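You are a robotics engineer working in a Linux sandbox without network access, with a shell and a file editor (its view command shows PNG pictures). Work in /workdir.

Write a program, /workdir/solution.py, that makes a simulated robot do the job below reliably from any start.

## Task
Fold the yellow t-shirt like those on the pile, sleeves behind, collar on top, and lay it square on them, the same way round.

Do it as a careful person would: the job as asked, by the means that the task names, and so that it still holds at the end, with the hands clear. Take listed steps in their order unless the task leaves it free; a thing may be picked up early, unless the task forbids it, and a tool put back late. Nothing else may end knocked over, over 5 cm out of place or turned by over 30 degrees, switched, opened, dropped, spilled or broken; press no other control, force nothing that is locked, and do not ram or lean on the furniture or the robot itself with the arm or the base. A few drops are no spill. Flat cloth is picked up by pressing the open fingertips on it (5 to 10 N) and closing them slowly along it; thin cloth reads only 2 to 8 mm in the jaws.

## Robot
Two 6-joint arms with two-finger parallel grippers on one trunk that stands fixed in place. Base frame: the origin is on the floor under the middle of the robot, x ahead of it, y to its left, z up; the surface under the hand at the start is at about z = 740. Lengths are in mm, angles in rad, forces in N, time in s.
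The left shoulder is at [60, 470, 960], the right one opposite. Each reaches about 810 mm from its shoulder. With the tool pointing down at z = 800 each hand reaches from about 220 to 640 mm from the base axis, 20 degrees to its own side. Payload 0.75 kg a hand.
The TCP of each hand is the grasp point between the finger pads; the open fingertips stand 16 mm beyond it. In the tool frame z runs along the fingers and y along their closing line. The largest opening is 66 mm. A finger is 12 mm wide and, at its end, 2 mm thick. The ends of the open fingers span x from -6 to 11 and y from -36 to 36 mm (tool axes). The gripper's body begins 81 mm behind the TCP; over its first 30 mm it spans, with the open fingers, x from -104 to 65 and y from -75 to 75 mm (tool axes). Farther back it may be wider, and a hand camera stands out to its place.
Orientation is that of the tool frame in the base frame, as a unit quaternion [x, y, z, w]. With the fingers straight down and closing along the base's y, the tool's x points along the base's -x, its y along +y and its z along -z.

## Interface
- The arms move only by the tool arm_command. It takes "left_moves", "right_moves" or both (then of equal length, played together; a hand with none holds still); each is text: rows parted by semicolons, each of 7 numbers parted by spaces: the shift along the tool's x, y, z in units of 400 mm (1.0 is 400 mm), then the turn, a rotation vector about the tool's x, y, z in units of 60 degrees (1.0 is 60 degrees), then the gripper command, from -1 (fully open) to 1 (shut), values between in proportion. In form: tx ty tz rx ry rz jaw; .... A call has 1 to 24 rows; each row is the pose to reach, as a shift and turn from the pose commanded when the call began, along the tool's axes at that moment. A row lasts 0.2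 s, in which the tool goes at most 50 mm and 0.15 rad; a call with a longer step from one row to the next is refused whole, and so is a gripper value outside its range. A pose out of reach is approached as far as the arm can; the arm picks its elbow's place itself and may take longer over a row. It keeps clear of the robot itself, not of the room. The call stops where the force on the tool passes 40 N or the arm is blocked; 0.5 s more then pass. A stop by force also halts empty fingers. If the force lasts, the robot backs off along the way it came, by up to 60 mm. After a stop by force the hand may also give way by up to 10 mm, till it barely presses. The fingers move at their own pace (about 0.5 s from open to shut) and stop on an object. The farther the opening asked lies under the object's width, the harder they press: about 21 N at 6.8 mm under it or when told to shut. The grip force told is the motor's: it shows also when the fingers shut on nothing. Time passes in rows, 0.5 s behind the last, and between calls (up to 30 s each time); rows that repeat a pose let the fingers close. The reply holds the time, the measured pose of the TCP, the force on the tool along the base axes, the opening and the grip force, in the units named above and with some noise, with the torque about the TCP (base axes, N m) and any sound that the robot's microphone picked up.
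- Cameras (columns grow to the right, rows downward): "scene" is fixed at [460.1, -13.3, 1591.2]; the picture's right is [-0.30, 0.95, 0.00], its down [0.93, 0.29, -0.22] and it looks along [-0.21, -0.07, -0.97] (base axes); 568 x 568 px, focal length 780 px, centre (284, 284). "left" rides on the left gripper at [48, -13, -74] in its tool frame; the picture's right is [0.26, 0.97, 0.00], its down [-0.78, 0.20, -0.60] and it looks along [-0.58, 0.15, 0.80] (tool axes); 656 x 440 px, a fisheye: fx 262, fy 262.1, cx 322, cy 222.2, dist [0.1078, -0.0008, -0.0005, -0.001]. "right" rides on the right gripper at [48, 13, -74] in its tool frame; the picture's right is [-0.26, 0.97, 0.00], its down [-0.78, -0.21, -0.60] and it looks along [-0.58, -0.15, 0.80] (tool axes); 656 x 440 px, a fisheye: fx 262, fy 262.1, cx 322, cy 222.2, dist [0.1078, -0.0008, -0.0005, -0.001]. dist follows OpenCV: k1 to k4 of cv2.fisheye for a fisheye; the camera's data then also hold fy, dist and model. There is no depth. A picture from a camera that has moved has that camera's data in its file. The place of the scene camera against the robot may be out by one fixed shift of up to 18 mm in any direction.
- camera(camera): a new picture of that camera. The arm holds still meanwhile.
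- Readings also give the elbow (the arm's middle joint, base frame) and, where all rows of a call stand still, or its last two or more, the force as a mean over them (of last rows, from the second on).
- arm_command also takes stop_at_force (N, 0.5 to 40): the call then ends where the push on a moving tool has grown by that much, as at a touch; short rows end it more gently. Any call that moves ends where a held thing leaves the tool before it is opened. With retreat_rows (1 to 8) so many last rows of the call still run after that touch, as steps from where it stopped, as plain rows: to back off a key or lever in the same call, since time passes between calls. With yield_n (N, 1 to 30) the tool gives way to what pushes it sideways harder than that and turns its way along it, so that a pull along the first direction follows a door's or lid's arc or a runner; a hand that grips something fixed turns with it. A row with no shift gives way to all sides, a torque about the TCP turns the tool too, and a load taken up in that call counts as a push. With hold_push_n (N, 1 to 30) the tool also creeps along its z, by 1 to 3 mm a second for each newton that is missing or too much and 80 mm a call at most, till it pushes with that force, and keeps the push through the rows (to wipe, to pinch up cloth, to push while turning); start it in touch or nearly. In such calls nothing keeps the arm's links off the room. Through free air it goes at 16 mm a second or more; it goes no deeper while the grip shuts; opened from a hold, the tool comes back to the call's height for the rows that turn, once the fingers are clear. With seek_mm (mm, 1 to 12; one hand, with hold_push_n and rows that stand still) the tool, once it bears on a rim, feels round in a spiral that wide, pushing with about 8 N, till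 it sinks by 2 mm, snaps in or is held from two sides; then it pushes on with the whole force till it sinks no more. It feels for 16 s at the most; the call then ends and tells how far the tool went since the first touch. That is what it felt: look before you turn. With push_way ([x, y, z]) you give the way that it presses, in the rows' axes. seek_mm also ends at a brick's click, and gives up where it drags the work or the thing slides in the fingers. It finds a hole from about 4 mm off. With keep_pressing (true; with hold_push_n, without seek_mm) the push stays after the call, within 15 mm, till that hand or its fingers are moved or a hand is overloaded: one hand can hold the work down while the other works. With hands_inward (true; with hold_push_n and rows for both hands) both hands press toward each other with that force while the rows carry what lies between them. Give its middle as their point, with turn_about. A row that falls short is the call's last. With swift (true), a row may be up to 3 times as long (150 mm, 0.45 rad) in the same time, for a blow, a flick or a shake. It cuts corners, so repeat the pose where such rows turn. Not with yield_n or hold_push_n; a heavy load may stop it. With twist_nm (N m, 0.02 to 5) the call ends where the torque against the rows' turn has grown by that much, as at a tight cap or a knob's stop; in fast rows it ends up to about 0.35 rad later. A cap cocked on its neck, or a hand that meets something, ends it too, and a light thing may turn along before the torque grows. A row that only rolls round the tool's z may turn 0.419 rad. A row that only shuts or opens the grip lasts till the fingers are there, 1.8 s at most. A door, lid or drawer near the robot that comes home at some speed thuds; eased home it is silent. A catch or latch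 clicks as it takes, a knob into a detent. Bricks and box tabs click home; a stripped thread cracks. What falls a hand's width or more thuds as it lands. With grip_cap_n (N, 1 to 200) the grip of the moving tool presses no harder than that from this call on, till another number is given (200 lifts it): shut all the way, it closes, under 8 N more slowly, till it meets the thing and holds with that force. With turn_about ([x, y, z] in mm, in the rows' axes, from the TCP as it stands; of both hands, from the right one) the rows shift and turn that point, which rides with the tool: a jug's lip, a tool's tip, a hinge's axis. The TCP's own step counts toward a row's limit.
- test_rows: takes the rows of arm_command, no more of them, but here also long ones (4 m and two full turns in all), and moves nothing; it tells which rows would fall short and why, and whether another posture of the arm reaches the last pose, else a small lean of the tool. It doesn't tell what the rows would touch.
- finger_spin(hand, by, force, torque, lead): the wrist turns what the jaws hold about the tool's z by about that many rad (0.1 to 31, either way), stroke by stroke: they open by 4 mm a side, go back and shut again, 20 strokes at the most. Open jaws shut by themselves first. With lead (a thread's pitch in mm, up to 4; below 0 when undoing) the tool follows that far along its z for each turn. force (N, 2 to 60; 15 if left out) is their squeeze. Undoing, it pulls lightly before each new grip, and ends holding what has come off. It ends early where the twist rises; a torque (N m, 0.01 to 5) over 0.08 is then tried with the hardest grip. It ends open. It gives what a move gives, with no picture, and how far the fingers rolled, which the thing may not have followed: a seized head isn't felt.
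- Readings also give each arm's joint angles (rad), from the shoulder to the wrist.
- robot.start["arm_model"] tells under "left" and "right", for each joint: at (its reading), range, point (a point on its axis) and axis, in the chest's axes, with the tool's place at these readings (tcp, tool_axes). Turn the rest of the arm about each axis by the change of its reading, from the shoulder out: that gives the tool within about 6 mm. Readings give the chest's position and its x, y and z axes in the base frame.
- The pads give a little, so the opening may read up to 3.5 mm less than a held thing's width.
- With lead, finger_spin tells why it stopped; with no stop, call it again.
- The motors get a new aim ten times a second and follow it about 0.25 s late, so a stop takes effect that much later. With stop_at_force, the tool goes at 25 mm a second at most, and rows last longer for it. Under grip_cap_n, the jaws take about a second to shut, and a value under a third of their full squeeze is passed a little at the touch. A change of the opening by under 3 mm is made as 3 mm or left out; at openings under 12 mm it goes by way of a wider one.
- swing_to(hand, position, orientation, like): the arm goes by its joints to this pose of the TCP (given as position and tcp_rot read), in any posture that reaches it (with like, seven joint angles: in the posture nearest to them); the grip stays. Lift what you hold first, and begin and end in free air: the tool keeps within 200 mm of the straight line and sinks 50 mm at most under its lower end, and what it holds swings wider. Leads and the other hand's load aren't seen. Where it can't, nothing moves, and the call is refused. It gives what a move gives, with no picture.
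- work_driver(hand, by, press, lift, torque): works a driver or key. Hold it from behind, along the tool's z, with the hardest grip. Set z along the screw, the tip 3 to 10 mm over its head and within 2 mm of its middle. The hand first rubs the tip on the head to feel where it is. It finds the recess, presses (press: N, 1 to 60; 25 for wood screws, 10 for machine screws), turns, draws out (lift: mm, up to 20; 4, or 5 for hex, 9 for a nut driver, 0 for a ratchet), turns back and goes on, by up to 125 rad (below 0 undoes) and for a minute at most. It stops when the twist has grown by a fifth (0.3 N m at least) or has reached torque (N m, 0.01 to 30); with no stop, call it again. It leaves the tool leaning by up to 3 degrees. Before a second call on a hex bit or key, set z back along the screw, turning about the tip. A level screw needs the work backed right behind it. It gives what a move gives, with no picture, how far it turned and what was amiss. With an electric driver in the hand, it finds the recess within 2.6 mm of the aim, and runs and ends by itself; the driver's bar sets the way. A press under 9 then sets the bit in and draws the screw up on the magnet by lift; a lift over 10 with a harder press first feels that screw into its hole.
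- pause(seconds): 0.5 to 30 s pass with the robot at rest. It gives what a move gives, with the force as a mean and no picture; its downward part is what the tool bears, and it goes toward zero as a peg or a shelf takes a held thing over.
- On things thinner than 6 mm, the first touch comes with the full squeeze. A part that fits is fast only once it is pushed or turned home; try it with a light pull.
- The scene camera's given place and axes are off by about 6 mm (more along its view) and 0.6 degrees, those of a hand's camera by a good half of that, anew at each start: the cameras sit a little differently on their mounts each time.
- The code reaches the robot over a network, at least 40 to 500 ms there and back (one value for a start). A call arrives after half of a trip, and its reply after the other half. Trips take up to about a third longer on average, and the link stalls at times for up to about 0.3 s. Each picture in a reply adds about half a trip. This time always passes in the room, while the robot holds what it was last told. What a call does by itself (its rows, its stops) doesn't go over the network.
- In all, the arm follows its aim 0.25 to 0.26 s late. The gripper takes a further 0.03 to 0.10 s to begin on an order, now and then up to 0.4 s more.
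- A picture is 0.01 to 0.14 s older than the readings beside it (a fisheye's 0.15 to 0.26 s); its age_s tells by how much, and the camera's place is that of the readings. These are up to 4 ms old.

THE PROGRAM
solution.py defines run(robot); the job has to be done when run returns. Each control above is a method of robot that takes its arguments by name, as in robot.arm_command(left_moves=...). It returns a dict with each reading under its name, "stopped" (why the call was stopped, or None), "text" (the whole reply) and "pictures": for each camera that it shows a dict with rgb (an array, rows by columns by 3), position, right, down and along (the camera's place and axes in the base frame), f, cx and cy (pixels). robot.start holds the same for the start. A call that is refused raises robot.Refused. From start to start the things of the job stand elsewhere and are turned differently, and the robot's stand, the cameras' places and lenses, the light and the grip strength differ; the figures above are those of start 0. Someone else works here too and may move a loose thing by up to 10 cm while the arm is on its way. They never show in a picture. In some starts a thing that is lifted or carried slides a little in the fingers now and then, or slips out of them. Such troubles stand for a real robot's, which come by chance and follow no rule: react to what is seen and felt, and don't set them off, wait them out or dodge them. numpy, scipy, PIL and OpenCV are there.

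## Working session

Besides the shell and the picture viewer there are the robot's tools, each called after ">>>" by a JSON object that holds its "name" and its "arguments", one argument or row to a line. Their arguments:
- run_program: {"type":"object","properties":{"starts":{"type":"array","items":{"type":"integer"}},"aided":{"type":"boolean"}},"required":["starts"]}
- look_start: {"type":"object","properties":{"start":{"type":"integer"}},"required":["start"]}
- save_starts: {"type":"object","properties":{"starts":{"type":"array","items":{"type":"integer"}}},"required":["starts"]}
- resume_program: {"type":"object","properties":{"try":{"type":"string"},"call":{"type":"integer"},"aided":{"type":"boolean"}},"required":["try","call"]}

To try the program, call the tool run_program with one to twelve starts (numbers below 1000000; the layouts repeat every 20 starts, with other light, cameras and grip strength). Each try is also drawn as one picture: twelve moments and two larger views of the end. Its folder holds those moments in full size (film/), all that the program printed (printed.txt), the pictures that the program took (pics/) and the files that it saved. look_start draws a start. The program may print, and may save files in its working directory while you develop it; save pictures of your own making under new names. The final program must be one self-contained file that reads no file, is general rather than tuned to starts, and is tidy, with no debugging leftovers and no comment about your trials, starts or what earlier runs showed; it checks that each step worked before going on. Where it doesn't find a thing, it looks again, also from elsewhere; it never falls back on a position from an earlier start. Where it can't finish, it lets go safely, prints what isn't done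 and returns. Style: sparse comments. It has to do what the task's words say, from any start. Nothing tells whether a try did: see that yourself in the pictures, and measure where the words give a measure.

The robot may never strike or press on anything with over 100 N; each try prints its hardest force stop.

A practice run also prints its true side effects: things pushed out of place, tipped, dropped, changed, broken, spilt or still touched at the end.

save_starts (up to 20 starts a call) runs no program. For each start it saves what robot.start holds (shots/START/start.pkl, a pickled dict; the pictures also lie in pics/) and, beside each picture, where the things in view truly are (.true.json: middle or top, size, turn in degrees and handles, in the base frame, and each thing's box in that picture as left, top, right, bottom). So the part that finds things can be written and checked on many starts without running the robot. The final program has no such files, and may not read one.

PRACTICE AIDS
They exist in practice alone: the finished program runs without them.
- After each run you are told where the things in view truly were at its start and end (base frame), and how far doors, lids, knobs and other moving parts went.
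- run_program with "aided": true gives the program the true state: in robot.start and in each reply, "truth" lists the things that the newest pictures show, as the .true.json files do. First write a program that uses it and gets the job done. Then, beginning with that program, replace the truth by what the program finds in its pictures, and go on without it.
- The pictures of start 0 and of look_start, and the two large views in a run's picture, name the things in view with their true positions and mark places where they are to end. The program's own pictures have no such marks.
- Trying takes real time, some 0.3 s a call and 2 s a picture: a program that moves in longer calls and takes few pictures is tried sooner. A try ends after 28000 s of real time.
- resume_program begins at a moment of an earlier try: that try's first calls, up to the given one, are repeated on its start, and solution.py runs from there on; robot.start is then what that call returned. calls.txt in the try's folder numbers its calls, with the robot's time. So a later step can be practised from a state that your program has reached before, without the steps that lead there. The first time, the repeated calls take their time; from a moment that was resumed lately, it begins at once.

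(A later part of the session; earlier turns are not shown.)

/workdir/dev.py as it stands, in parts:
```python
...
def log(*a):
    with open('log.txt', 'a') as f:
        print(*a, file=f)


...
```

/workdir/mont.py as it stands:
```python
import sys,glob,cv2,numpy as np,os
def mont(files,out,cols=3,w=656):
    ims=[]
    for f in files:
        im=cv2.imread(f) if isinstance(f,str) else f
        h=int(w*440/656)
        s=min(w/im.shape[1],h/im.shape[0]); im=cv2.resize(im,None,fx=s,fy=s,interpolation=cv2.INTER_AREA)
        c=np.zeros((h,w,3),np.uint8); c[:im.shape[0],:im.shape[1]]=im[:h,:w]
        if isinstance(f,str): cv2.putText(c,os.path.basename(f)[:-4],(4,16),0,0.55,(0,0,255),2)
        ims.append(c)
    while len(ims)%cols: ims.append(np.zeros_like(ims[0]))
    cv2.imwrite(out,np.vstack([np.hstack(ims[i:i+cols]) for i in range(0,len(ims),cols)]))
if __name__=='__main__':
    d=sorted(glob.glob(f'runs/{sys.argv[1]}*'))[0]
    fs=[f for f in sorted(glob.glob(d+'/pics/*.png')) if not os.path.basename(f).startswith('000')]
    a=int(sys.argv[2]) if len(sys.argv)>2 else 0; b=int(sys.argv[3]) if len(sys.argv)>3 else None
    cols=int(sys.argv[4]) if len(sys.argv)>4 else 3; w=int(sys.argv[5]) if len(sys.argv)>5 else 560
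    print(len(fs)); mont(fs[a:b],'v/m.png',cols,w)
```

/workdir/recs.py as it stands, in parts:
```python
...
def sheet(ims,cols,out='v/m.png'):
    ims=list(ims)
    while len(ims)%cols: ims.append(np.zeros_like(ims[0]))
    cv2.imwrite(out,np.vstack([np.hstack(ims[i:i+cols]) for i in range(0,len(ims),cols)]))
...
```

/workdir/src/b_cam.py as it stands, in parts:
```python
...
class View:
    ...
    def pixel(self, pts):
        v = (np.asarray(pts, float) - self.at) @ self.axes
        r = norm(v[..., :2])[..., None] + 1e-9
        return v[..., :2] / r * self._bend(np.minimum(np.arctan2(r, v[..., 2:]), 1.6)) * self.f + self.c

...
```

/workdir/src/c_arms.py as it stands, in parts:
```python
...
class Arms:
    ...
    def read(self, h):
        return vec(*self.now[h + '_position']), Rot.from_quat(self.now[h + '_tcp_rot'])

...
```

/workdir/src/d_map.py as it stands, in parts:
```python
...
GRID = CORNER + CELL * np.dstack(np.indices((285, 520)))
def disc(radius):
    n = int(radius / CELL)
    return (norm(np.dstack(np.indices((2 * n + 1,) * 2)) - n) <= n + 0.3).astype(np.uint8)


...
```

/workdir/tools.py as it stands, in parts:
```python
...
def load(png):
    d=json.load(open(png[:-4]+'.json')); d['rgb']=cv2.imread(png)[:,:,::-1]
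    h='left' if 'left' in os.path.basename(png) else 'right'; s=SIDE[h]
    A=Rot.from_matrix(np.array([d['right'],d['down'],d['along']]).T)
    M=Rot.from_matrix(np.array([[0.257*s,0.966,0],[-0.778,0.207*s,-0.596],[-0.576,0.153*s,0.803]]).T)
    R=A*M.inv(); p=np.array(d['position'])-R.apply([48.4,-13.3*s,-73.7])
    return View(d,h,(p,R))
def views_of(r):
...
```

View /workdir/v/m1.png

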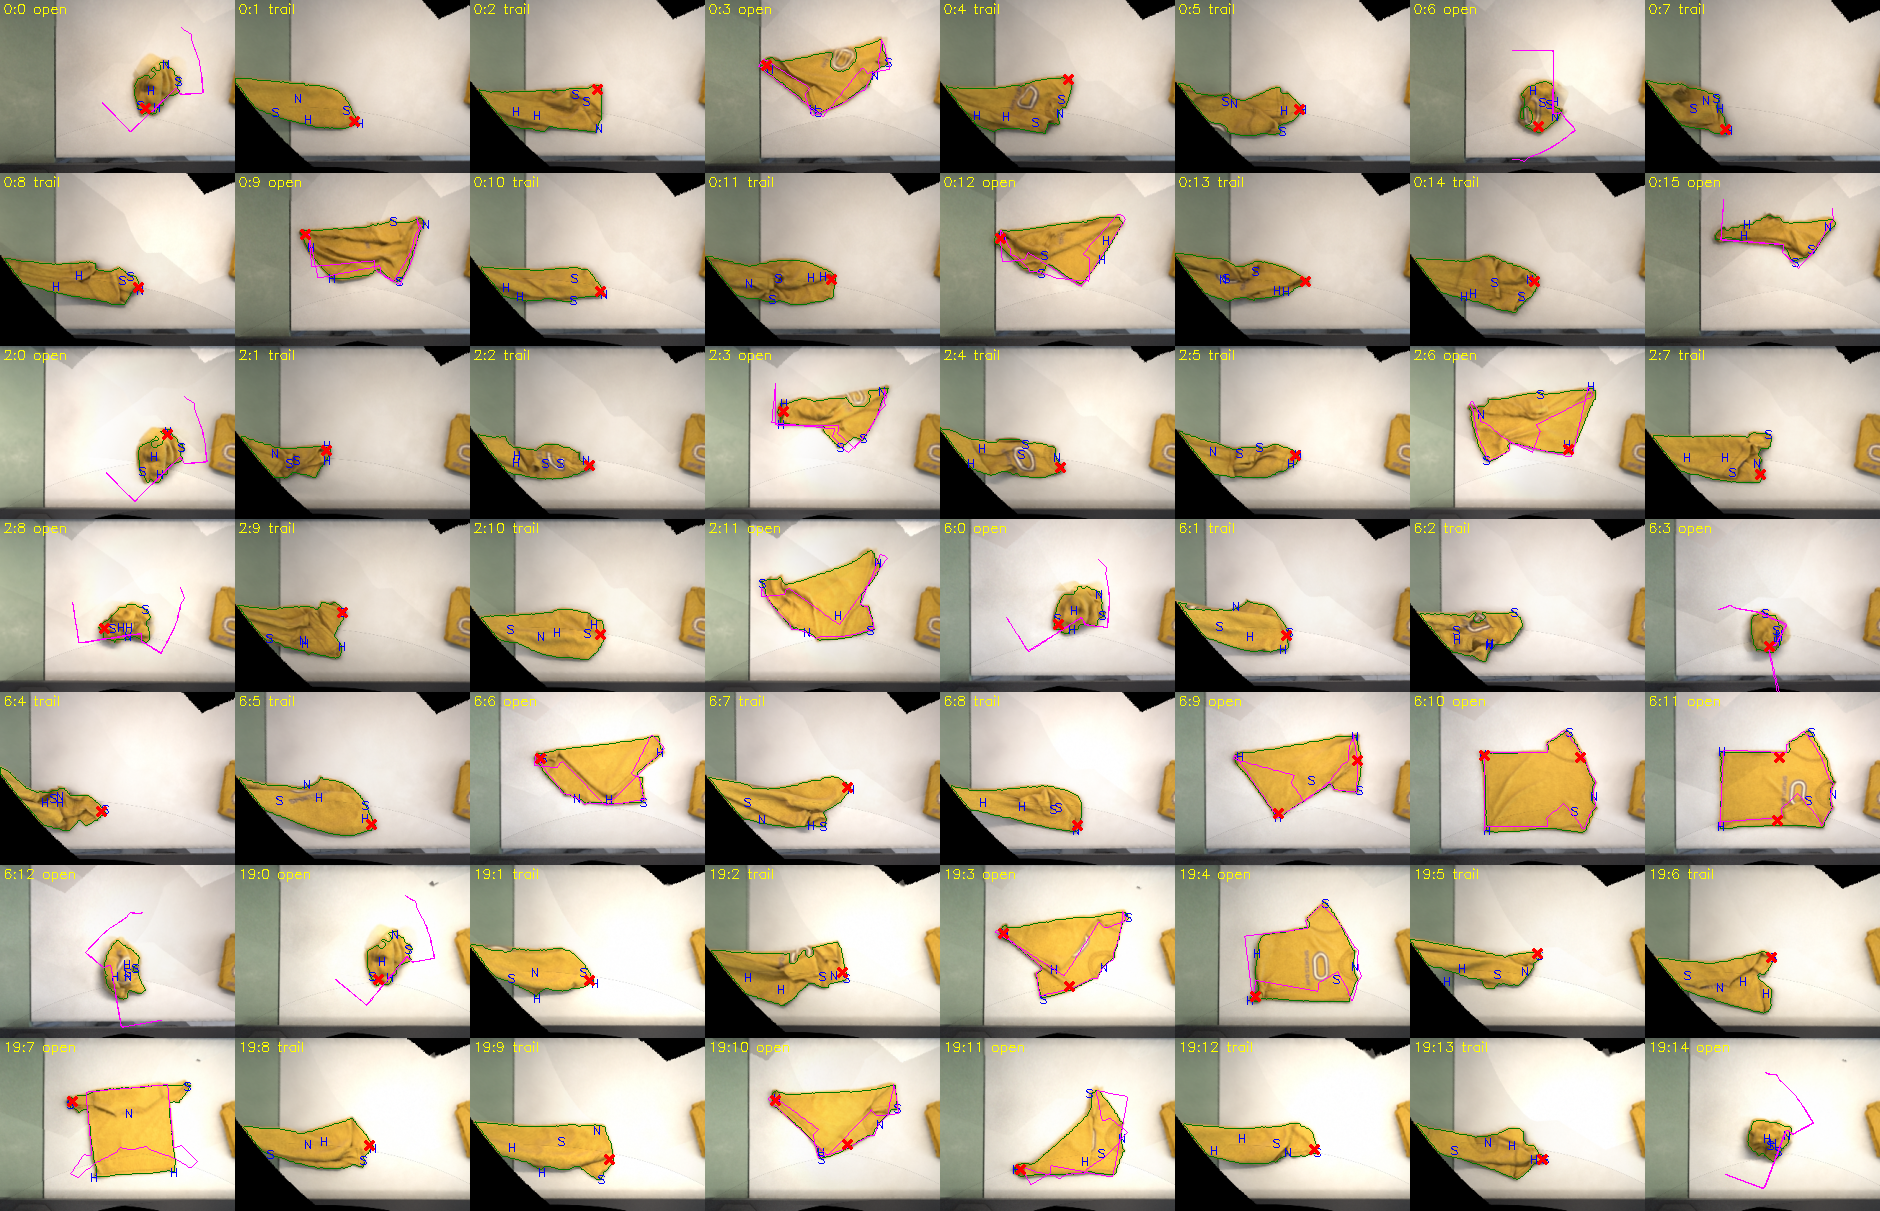

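View /workdir/v/m.png

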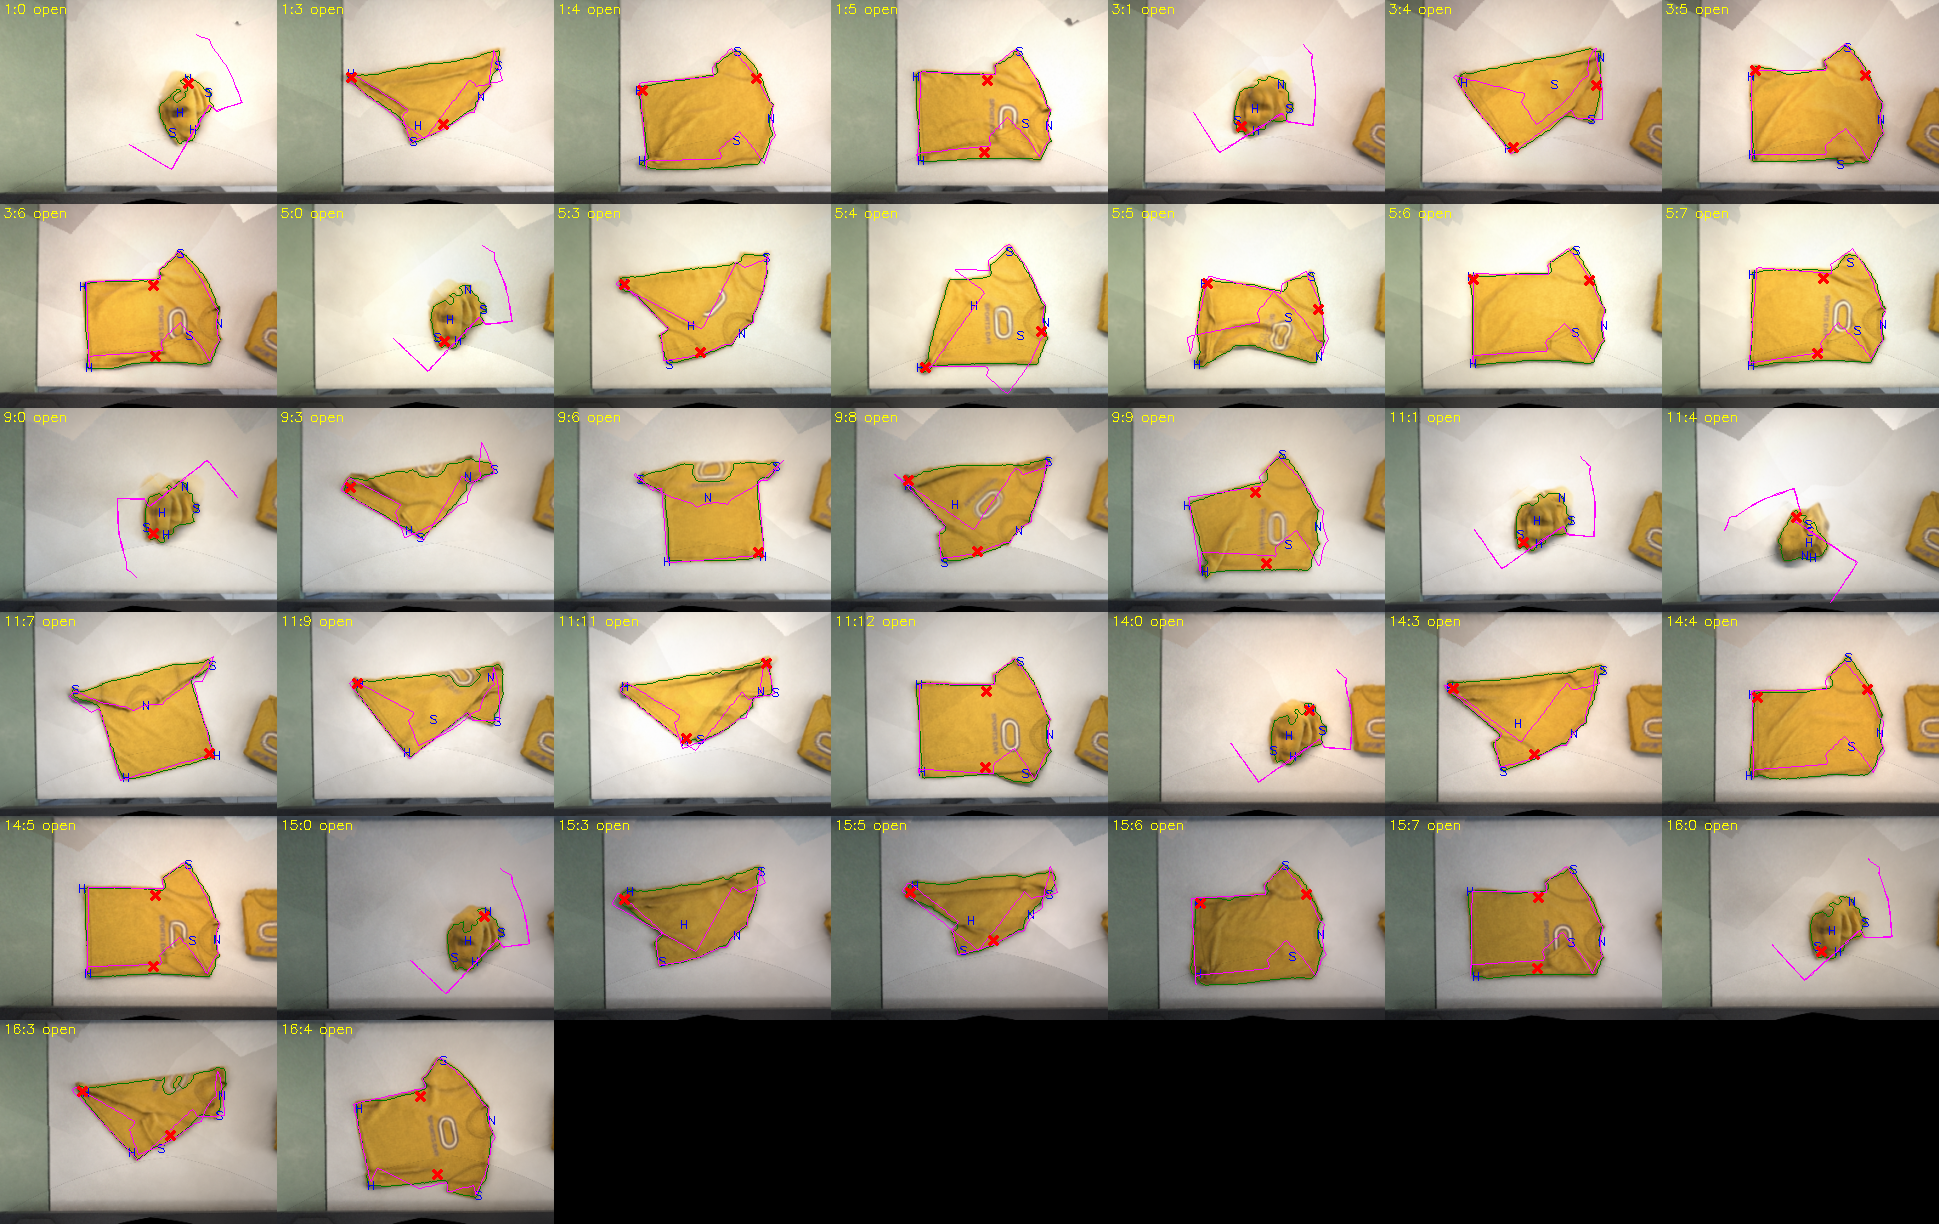

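```bash
cd /workdir && for s in 0 2 19; do echo "== $s"; grep -v "     own" runs/046_start$s/log.txt | grep -B3 -A3 "ODD stopped" | cut -c1-175 | head -16; done; echo == 9; grep -v "     own" runs/046_start9/log.txt | awk '/look.*half/{n++} n>=2' | cut -c1-260 | head -16; echo == 6;  grep -v "     own" runs/046_start6/log.txt | grep -B5 -A1 "hold nothing" | cut -c1-200
```

```text
== 0
[151.7 915s] hangs | l [ 404   -6 1320] d[  5  -6 -18] F[ 10 -12  12] w3.1 | r [ 282 -441 1189] d[ 2 -1 -1] F[3 1 3] w0.0
[156.3 950s] shaken | l [ 383  -68 1318] d[-1  2  0] F[ -6  11 -10] w3.1 | r [ 282 -441 1189] d[ 2 -1 -1] F[3 1 3] w0.0
[165.4 1023s] look 5 trail area 63 | l [385 478 932] d[ 0 -1  3] F[2 0 2] w3.1 | r [ 270 -129 1228] d[ 1  2 -7] F[ 0 -2 -6] w0.0
   ODD stopped in row 16 (right hand): the force on the tool passed its limit at 40 N (the readin {'stopped in row 16 (right hand)': 'the force on the tool passed its limit at
[169.7 1060s] stop | l [385 478 932] d[ 0 -1  2] F[0 0 1] w3.1 | r [389 126 748] d[ 124  248 -488] F[1 1 0] w33.8
      joints [-0.143, -0.108, 0.0, 2.094, 0.211, 1.033, -1.012] [1.059, 1.075, 0.0, 0.902, 0.024, 0.63, -0.042] [0.01, 0.06, -0.01] [0.12, -0.08, 0.01]
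TROUBLE stopped in row 16 (right hand): the force on the tool passed its limit at 40 N (the readings are from after the stop); the commanded pose is now the measured one
   ODD stopped in row 9 (left hand): the force on the tool passed its limit at 66 N (the readings {'stopped in row 9 (left hand)': 'the force on the tool passed its limit at 6
[177.6 1138s] stop | l [405 116 928] d[   7   20 -236] F[-2  1  3] w3.1 | r [390 126 748] d[0 0 0] F[-1 -1  0] w34.1
      joints [0.78, 0.309, 0.0, 1.576, 0.049, 0.944, -0.026] [1.059, 1.075, 0.0, 0.902, 0.024, 0.63, -0.017] [-0.09, -0.14, 0.03] [-0.25, -0.07, -0.05]
[184.0 1203s] look 6 open area 24 | l [ 273  296 1234] d[ 3 -4 -1] F[ 5 -5  9] w0.0 | r [ 271 -132 1229] d[ 2 -2 -6] F[3 6 5] w0.0
== 2
[265.8 1695s] hangs | l [ 407   -9 1318] d[  7 -10 -19] F[ 0  1 -4] w3.4 | r [ 283 -440 1188] d[ 3  0 -1] F[4 1 3] w0.0
[271.1 1729s] shaken | l [ 383  -68 1322] d[-2  2  4] F[-3  6 -5] w3.4 | r [ 283 -440 1188] d[ 3 -1 -1] F[4 1 2] w0.0
[282.1 1826s] look 7 trail area 73 | l [385 479 933] d[0 0 3] F[0 0 2] w3.2 | r [ 269 -129 1232] d[-1  1 -3] F[-1 -3 -5] w0.0
   ODD stopped in row 16 (right hand): the force on the tool passed its limit at 40 N (the readin {'stopped in row 16 (right hand)': 'the force on the tool passed its limit at
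[287.6 1864s] stop | l [384 479 932] d[-1  0  2] F[2 0 0] w3.2 | r [313 162 746] d[  45  283 -486] F[2 3 2] w34.0
      joints [-0.136, -0.108, 0.0, 2.093, 0.168, 1.061, -0.897] [1.189, 1.08, 0.0, 0.892, 0.024, 0.593, 0.002] [0.01, 0.17, -0.08] [0.23, -0.05, 0.03]
TROUBLE stopped in row 16 (right hand): the force on the tool passed its limit at 40 N (the readings are from after the stop); the commanded pose is now the measured one
== 19
[374.1 2487s] hangs | l [ 404   -6 1320] d[  4  -6 -18] F[ 4 -5  2] w2.1 | r [ 282 -444 1186] d[ 3 -4 -2] F[3 2 3] w0.0
[378.9 2511s] shaken | l [ 379  -66 1329] d[-6  4 10] F[ 2 -2  5] w2.1 | r [ 282 -444 1186] d[ 2 -4 -2] F[3 1 2] w0.0
[388.2 2554s] look 13 trail area 62 | l [384 479 934] d[-1 -1  4] F[0 0 3] w2.1 | r [ 270 -133 1237] d[-1 -3  3] F[ -3  -8 -10] w0.0
   ODD stopped in row 15 (right hand): the force on the tool passed its limit at 40 N (the readin {'stopped in row 15 (right hand)': 'the force on the tool passed its limit at
[392.4 2571s] stop | l [383 479 933] d[-2 -1  3] F[-3 -2 -2] w2.1 | r [338  88 745] d[  75  215 -484] F[4 8 2] w33.9
      joints [-0.138, -0.117, 0.0, 2.103, 0.183, 1.08, -0.983] [1.098, 1.068, 0.0, 0.827, 0.058, 1.051, -0.002] [0.02, -0.19, -0.01] [-0.08, 0.08, 0.13]
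TROUBLE stopped in row 15 (right hand): the force on the tool passed its limit at 40 N (the readings are from after the stop); the commanded pose is now the measured one
== 9
[347.0 2159s] look 15 half area 76 | l [ 271  298 1233] d[ 1 -2 -2] F[ 5 -5 10] w0.0 | r [ 269 -128 1228] d[ 0  2 -7] F[ 0  1 -3] w0.0
    fold [320. 192.] -43 print 35 length 257 [[-75, 248], [-85, 249], [-96, 286], [-100, 302], [-81, 274], [-80, 250], [-79, 245]]
[353.4 2173s] down | l [270 110 744] d[ 2 -5 14] F[-5  9 19] w50.2 | r [385  -8 742] d[ 5  3 18] F[-6 -8 12] w49.8
[355.5 2194s] pinched | l [276 109 745] d[ 7 -6 12] F[ 0 -1 15] w7.5 | r [388  -3 742] d[ 8  8 19] F[ 4  3 13] w0.0
TROUBLE the fingers hold nothing
   ODD None {'right hand out of reach, approached as far as the arm can': "row 1 (row 1: the arm can't take that pose from this posture; short by 0.0 mm and 0.052 rad)"}
   plan [[0.0, 16.01, -0.3, 183.91]] 21
   ODD None {'right hand out of reach, approached as far as the arm can': 'row 13 (row 13: joint 6 at its end (1 is at the shoulder); short by 4.0 mm and 0.07 rad)'}
   ODD None {'right hand out of reach, approached as far as the arm can': 'row 1 (row 1: joint 6 at its end (1 is at the shoulder); short by 13.0 mm and 0.087 rad)'}
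   ODD None {'right hand out of reach, approached as far as the arm can': 'row 1 (row 1: joint 6 at its end (1 is at the shoulder); short by 18.0 mm and 0.122 rad)'}
TROUBLE an arm did not get to its place
   plan [[0.0, 16.01, -0.3, 183.91]] 21
   ODD None {'right hand out of reach, approached as far as the arm can': 'row 1 (row 1: joint 6 at its end (1 is at the shoulder); short by 2.0 mm and 0.122 rad)'}
   ODD None {'right hand out of reach, approached as far as the arm can': 'row 1 (row 1: joint 6 at its end (1 is at the shoulder); short by 17.0 mm and 0.122 rad)'}
   ODD None {'right hand out of reach, approached as far as the arm can': 'row 1 (row 1: joint 6 at its end (1 is at the shoulder); short by 17.0 mm and 0.122 rad)'}
TROUBLE an arm did not get to its place
== 6
[357.8 2226s] look 11 open area 150 | l [ 270  298 1234] d[ 0 -2 -1] F[ 4 -4  8] w0.0 | r [ 269 -126 1229] d[-1  4 -6] F[3 8 7] w0.0
   lie [ 93. 136. -89. 289.  95.] misfit 0.057 up True collar -93
[364.1 2235s] down | l [575  83 747] d[ 6 -6 25] F[-11   7  16] w34.2 | r [313  97 748] d[ 4  8 26] F[ -8 -13  17] w34.0
[366.3 2249s] pinched | l [579  82 747] d[10 -7 23] F[ 8 -7 14] w5.6 | r [315  97 745] d[ 5  7 20] F[ -8 -14  10] w1.2
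[375.2 2314s] halved | l [477 346 748] d[ 2 -1 -2] F[ 9 -4  1] w2.7 | r [291 159 755] d[3 0 5] F[1 1 2] w0.0
TROUBLE the fingers hold nothing
[396.7 2447s] look 12 open area 28 | l [ 270  298 1233] d[ 0 -2 -1] F[ 5 -4  7] w0.0 | r [ 270 -127 1228] d[ 0  3 -6] F[2 6 5] w0.0
```

```bash
cd /workdir && python - <<'E'
import glob,re,numpy as np
n=0;ch=0
for d in sorted(glob.glob('runs/046_*')):
    L=open(d+'/log.txt').read().splitlines(); out=[]
    for i,l in enumerate(L):
        if '] hangs' in l or '] shaken' in l:
            tip=int(re.search(r'l \[\s*\S+\s+\S+\s+(\d+)\]',l).group(1)); w=re.search(r' w([\d.]+)',l).group(1)
            if L[i+1].startswith('     own'):
                own=eval(L[i+1].split('own ')[1].split(' neck')[0]); neck=eval(L[i+1].split('neck ')[1].split(' open')[0])
                out.append(('\n   w'+w+' ' if 'hangs' in l else '-> ')+str([tip-p[2] for p in own+[neck]]))
    print(d[-7:],''.join(out[:6]))
E
```

```text
_start0 
   w7.1 [245, 398, 389, 12, 205]-> [245, 400, 396, 11, 200]
   w3.7 [306, 1, 334, 526, 443]-> [319, -3, 331, 533, 440]
   w4.3 [288, 12, 326, 512, 449]-> [287, 15, 326, 516, 446]
_start1 
   w3.6 [247, 189, 124, 252, 8]-> [269, 203, 165, 269, 9]
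   w2.6 [-10, 317, 555, 370, 496]-> [-9, 321, 559, 377, 502]
start11 
   w6.1 [244, 394, 400, 38, 215]-> [240, 409, 411, 33, 210]
   w5.0 [313, 38, -3, 499, 255]-> [323, 46, -5, 507, 260]
   w3.1 [260, 260, 260, 281, 225]-> [292, 263, 255, 291, 224]
start14 
   w4.5 [436, 418, 205, 262, 8]-> [450, 435, 216, 269, 8]
   w3.1 [-11, 283, 538, 374, 484]-> [-11, 283, 531, 375, 487]
start15 
   w6.7 [260, 186, 130, 241, 7]-> [458, 428, 206, 263, 4]
   w4.6 [-3, 286, 522, 339, 460]-> [-3, 291, 530, 346, 467]
   w3.0 [-23, 272, 494, 313, 434]-> [-22, 276, 491, 322, 435]
start16 
   w6.2 [244, 399, 394, 16, 203]-> [246, 405, 402, 17, 205]
   w2.6 [309, 8, 364, 526, 487]-> [314, 5, 371, 537, 492]
start19 
   w6.7 [247, 401, 402, 13, 211]-> [246, 404, 404, 13, 210]
   w3.4 [298, 3, 353, 532, 463]-> [306, 0, 351, 538, 464]
   w6.9 [170, 5, 315, 443, 396]-> [177, 8, 322, 450, 400]
_start2 
   w4.1 [442, 422, 210, 256, -4]-> [455, 438, 214, 265, -6]
   w2.2 [-4, 34, 422, 344, 462]-> [-5, 39, 425, 352, 468]
   w6.9 [-24, 43, 369, 299, 401]-> [-26, 47, 360, 295, 406]
_start3 
   w7.1 [248, 412, 411, 41, 216]-> [251, 415, 415, 46, 215]
   w3.6 [296, -1, 377, 530, 492]-> [298, 0, 383, 538, 485]
_start5 
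   w6.7 [238, 390, 384, 8, 198]-> [234, 396, 395, 8, 201]
   w3.5 [316, -1, 349, 529, 463]-> [316, -1, 355, 527, 465]
_start6 
   w6.8 [236, 376, 379, 4, 194]-> [235, 375, 380, 3, 195]
   w3.6 [332, 51, 8, 493, 282]-> [339, 52, 14, 513, 283]
   w7.5 [195, -24, -48, 411, 151]-> [204, -21, -22, 418, 162]
_start9 
   w7.3 [215, 330, 334, 5, 187]-> [217, 344, 340, 3, 189]
   w4.0 [290, -3, 357, 529, 460]-> [283, -5, 344, 536, 463]
   w5.0 [262, -22, 321, 494, 413]-> [262, -21, 320, 490, 415]
```

```bash
cd /workdir && for s in 1 3 5 11 14 15 16 9; do echo "== $s"; grep -E "^    fold|\] halved" runs/046_start$s/log.txt | cut -c1-170 | tail -3 | sed -n '1p;3p'; grep -v "     own" runs/046_start$s/log.txt | grep -B3 "\] hang \[" | grep pinched | cut -c1-150;  grep "\] laid \[" runs/046_start$s/log.txt | cut -c1-190; grep "on pile" runs/046_start$s/log.txt | sed -n '1p;$p' | sed -E 's/own .* neck/neck/' | cut -c1-200; done; python recs.py 046 9 open,half 4 1.2
```

```text
== 1
[210.5 1246s] halved | l [469 339 746] d[ 0 -2 -4] F[ 9 -4  0] w3.0 | r [295 158 752] d[ 8 -1  3] F[2 1 4] w3.8
    fold [374. 259.] -42 print 69 length 240 [[-155, 154], [-152, 165], [-148, 191], [-143, 206], [-142, 198], [-140, 148], [-131, 148]]
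[276.2 1428s] pinched | l [329 171 746] d[ 6 -8 13] F[-1  1 14] w3.5 | r [446  66 752] d[ 8  8 28] F[-6 -5 13] w7.9
[290.2 1569s] laid [[289.0, -157.0, 805.0], [426.0, -253.0, 805.0]] | l [ 293 -156  810] d[3 1 5] F[-2  8  3] w3.2 | r [ 426 -252  798] d[ 0  1 -6] F[ 9  5 -1] w6.2
      on pile: corners [[-116, -87], [115, -76], [97, 81], [-114, 99]] neck [104. -23.] top 831.0
      on pile: corners [[-115, -100], [48, -151], [94, 80], [-116, 94]] neck [102. -22.] top 829.0
== 3
[211.9 1107s] halved | l [465 338 745] d[ 0  1 -5] F[ 8 -2 -2] w4.2 | r [291 159 756] d[3 0 6] F[ -4 -15   4] w1.9
    fold [374. 247.] -37 print 64 length 240 [[-137, 164], [-141, 175], [-149, 191], [-154, 203], [-163, 201], [-147, 184], [-95, 153]]
[270.5 1269s] pinched | l [338 156 747] d[ 7 -9 14] F[ 2 -2  9] w4.0 | r [460  62 748] d[ 5  9 24] F[-4 -2 11] w6.1
[283.6 1423s] laid [[274.0, -158.0, 805.0], [407.0, -255.0, 805.0]] | l [ 280 -157  805] d[5 1 0] F[-4 17  2] w3.4 | r [ 403 -254  799] d[-3  1 -6] F[ 9  4 -3] w4.0
      on pile: corners [[-125, -92], [102, -77], [101, 88], [-108, 74]] neck [ 93. -36.] top 841.0
      on pile: corners [[-126, -95], [102, -81], [102, 87], [-108, 72]] neck [ 94. -38.] top 837.0
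== 5
[253.8 1501s] halved | l [479 347 746] d[ 2 -2 -3] F[10 -3  0] w2.9 | r [292 160 756] d[4 0 6] F[2 5 3] w2.6
    fold [385. 267.] -46 print 66 length 244 [[-161, 162], [-157, 165], [-152, 176], [-156, 189], [-166, 191], [-172, 157], [-145, 156]]
[325.5 1686s] pinched | l [337 184 745] d[ 8 -6 11] F[ 3  0 10] w6.7 | r [443  72 750] d[ 5 11 26] F[-9 -8 12] w6.4
[338.8 1824s] laid [[264.0, -176.0, 805.0], [365.0, -306.0, 805.0]] | l [ 267 -174  808] d[3 2 3] F[-4 17  2] w6.1 | r [ 363 -302  803] d[-1  4 -2] F[ 8  3 -2] w4.3
      on pile: corners [[-98, -123], [90, -108], [110, 81], [-130, 89]] neck [ 99. -21.] top 830.0
      on pile: corners [[-98, -123], [90, -108], [110, 81], [-130, 89]] neck [ 99. -21.] top 830.0
== 11
[372.9 2385s] halved | l [481 351 746] d[ 1 -1 -4] F[11 -4  0] w2.9 | r [292 160 758] d[4 0 8] F[ 1 -1  3] w1.8
    fold [374. 268.] -45 print 76 length 244 [[-157, 167], [-153, 207], [-166, 230], [-189, 240], [-189, 178], [-179, 176], [-139, 178]]
[432.8 2490s] pinched | l [327 185 743] d[ 7 -6 10] F[ 0  0 13] w4.0 | r [435  72 748] d[ 5  9 24] F[-8 -7 12] w6.6
[446.0 2565s] laid [[291.0, -136.0, 805.0], [409.0, -254.0, 805.0]] | l [ 295 -135  805] d[3 1 1] F[-5 17  2] w3.9 | r [ 407 -251  800] d[-1  3 -4] F[ 9  4 -1] w4.6
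      on pile: corners [[-129, -80], [96, -105], [113, 85], [-116, 76]] neck [111.  12.] top 821.0
      on pile: corners [[-125, -85], [96, -108], [115, 81], [-123, 69]] neck [112.   9.] top 820.0
== 14
[196.1 1222s] halved | l [467 337 748] d[ 1 -1 -2] F[ 9 -3  0] w3.5 | r [293 157 753] d[ 5 -2  4] F[ -4 -15   4] w2.4
    fold [378. 245.] -41 print 66 length 237 [[-147, 161], [-147, 163], [-147, 181], [-151, 199], [-147, 203], [-148, 172], [-114, 129]]
[253.1 1386s] pinched | l [337 155 745] d[ 8 -9 12] F[ 1 -1 10] w5.2 | r [453  52 748] d[ 6  8 24] F[ 0  2 11] w6.6
[265.9 1554s] laid [[277.0, -147.0, 805.0], [418.0, -233.0, 805.0]] | l [ 279 -146  808] d[2 1 3] F[-4 17  0] w4.5 | r [ 413 -232  796] d[-5  1 -9] F[10  5 -2] w5.6
      on pile: corners [[-114, -98], [90, -103], [123, 78], [-100, 110]] neck [101. -31.] top 833.0
      on pile: corners [[-117, -97], [90, -107], [125, 77], [-105, 98]] neck [103. -30.] top 833.0
== 15
[310.6 1759s] halved | l [465 336 745] d[ 0 -1 -5] F[ 9 -4  0] w2.3 | r [290 156 753] d[ 2 -3  3] F[ -8 -18   3] w1.8
    fold [385. 235.] -37 print 66 length 227 [[-169, 161], [-182, 200], [-203, 205], [-200, 206], [-169, 183], [-143, 160], [-89, 145]]
[372.1 1900s] pinched | l [348 139 750] d[  6 -13  17] F[-1 -5 18] w4.6 | r [471  51 747] d[ 6 11 23] F[-10  -8  12] w6.2
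[386.7 2036s] laid [[298.0, -162.0, 805.0], [414.0, -274.0, 805.0]] | l [ 301 -159  805] d[3 2 1] F[-5 18  2] w4.1 | r [ 409 -271  796] d[-5  3 -9] F[10  4 -2] w4.1
      on pile: corners [[-140, -81], [98, -92], [109, 85], [-109, 114]] neck [ 92. -36.] top 824.0
      on pile: corners [[-111, 95], [-139, -82], [103, -92], [114, 82]] neck [ 97. -35.] top 824.0
== 16
[160.4 946s] halved | l [486 356 745] d[ 2 -2 -4] F[10 -3  1] w3.1 | r [292 157 751] d[ 4 -2  2] F[ -7 -18   3] w2.9
    fold [383. 266.] -45 print 59 length 238 [[-165, 173], [-180, 173], [-191, 200], [-198, 210], [-205, 219], [-171, 182], [-163, 182]]
[228.3 1124s] pinched | l [336 180 745] d[ 8 -9 12] F[ 1 -3 12] w6.6 | r [444  71 747] d[ 5 10 23] F[-10  -8  11] w7.3
[241.1 1300s] laid [[263.0, -170.0, 805.0], [369.0, -295.0, 805.0]] | l [ 267 -168  805] d[4 2 1] F[-5 21  1] w3.8 | r [ 367 -292  797] d[-1  3 -8] F[10  4 -4] w3.1
      on pile: corners [[-117, -93], [77, -90], [100, 78], [-122, 82]] neck [106.  -1.] top 829.0
      on pile: corners [[-117, -93], [77, -90], [100, 78], [-122, 82]] neck [106.  -1.] top 829.0
== 9
[288.8 2044s] halved | l [466 338 742] d[ 0  0 -7] F[11 -3 -1] w3.3 | r [293 156 754] d[ 5 -3  5] F[ -5 -16   3] w3.5
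    fold [320. 192.] -43 print 35 length 257 [[-75, 248], [-85, 249], [-96, 286], [-100, 302], [-81, 274], [-80, 250], [-79, 245]]
7
```

View /workdir/v/m.png

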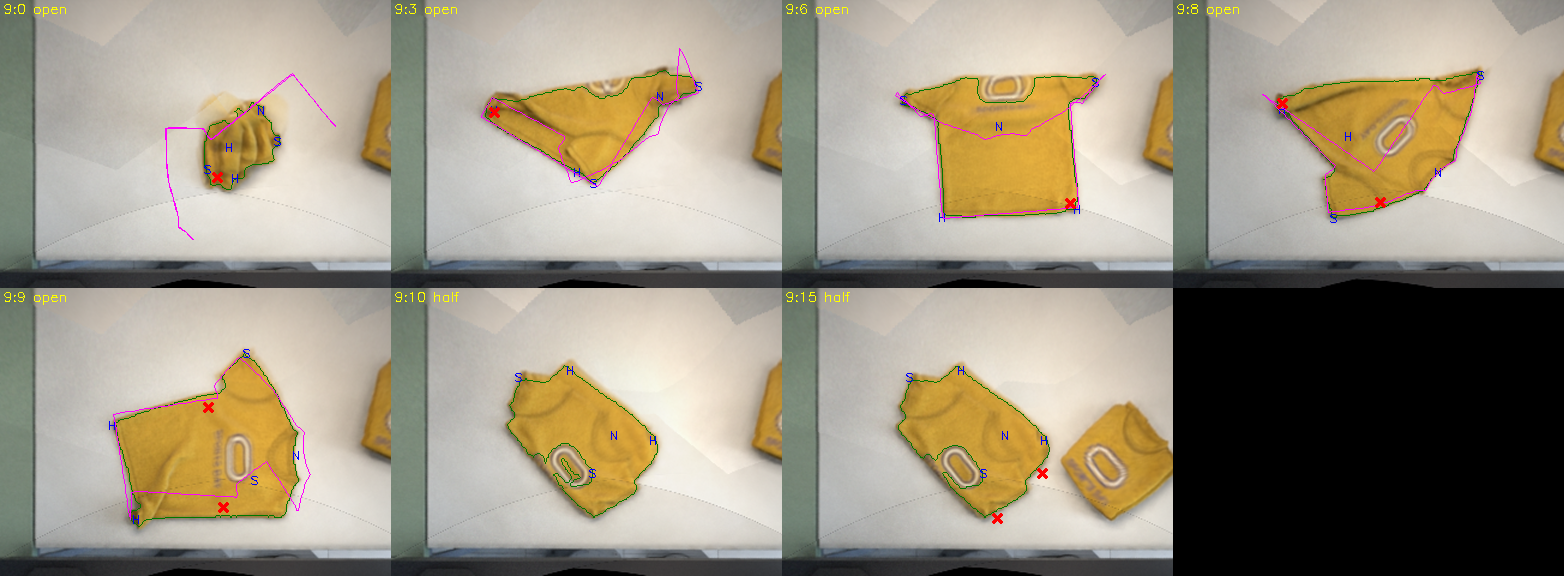

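```bash
cd /workdir && ls runs/046_start11/film | head -20; python - <<'E'
import cv2,numpy as np
ims=[]
for s in (11,15,16):
    im=cv2.imread(f'runs/046_start{s}/film.png'); print(im.shape); h=im.shape[0]
    ims.append(im[int(h*0.56):])
cv2.imwrite('v/m.png',cv2.resize(np.vstack(ims),None,fx=0.8,fy=0.8,interpolation=cv2.INTER_AREA))
E
```

```text
00_0s.png
01_24s.png
02_49s.png
03_73s.png
04_103s.png
05_139s.png
06_179s.png
07_230s.png
08_286s.png
09_336s.png
10_420s.png
11_504s.png
(1000, 1280, 3)
(1000, 1280, 3)
(1000, 1280, 3)
```

View /workdir/v/m.png

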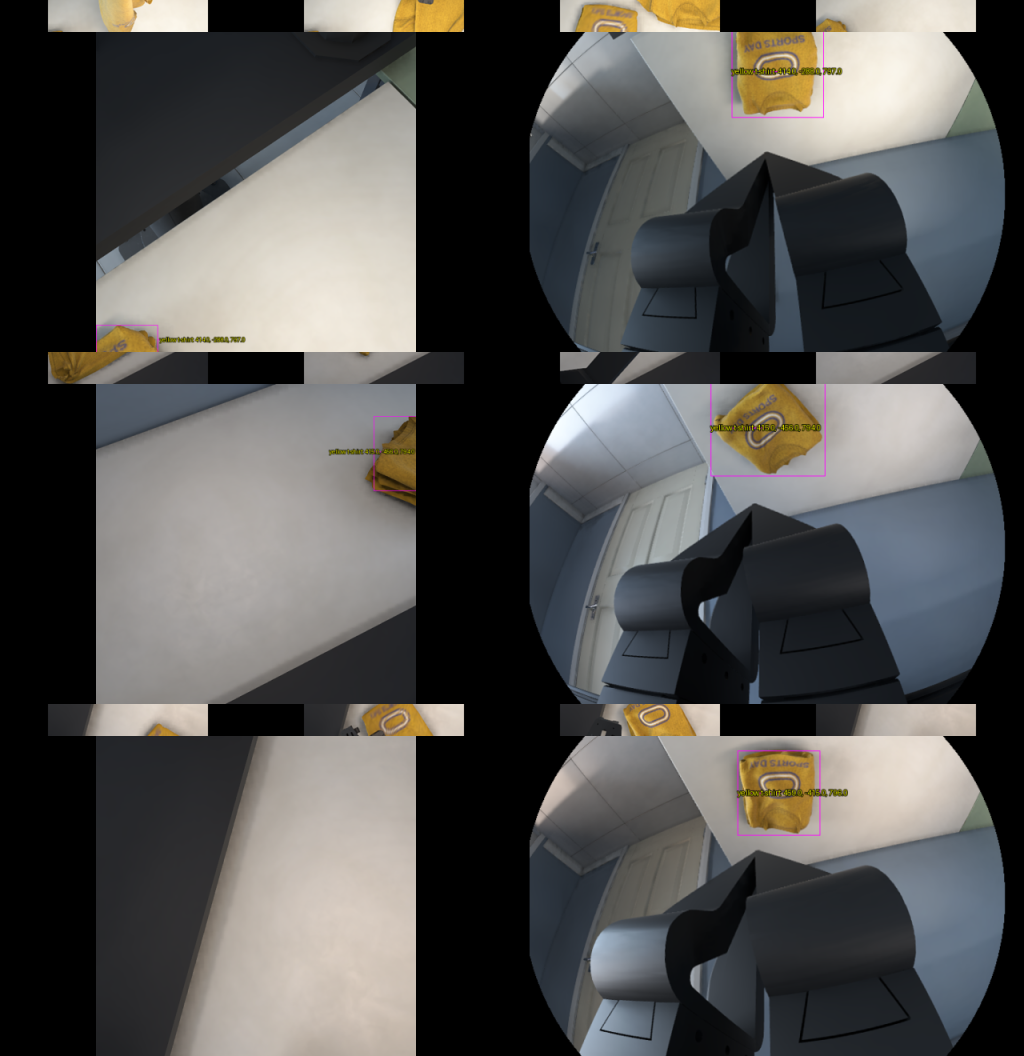

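```bash
cd /workdir && cat > t7.py <<'E'
from tools import *
import recs
def stripes(v,z):
    px=np.float32(v.pixel(np.dstack([GRID,np.full(GRID.shape[:2],z)])))
    blue=cv2.remap(np.float32(v.rgb[...,2]),px,None,cv2.INTER_LINEAR)+10
    plain,shown=(cv2.remap(np.float32(m),px,None,cv2.INTER_LINEAR)>0.5 for m in (v.cloth,v.shown))
    ratio=blue/cv2.morphologyEx(blue,cv2.MORPH_OPEN,disc(13))
    return ratio,plain,shown,cv2.remap(v.rgb,px,None,cv2.INTER_LINEAR)
ims=[]
for d,i in (('046_start9',3),('046_start9',10),('046_start15',7),('046_start0',3),('046_start14',5),('026_start4',7)):
    r=recs.load('runs/'+d)[i]
    c=np.argwhere(r['mask']).mean(0).astype(int); sl=np.s_[max(c[0]-80,0):max(c[0]-80,0)+160,c[1]-100:c[1]+100]
    vs=views_of(r)
    ratio,plain,shown,rgb=stripes(vs[0],744); ims.append(rgb[sl][...,::-1])
    for v in vs:
        ratio,plain,shown,rgb=stripes(v,744)
        im=np.zeros_like(rgb); im[...]=np.uint8(np.clip((ratio-1)*130,0,255))[...,None]; im[...,1]=np.maximum(im[...,1],plain*50); im[(ratio>1.6)&~plain]=(0,0,255); im[~shown]=(60,0,0)
        ims.append(im[sl])
recs.sheet([cv2.resize(i,None,fx=1.5,fy=1.5,interpolation=cv2.INTER_NEAREST) for i in ims],5)
E
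python t7.py
```

```text
(no output)
```

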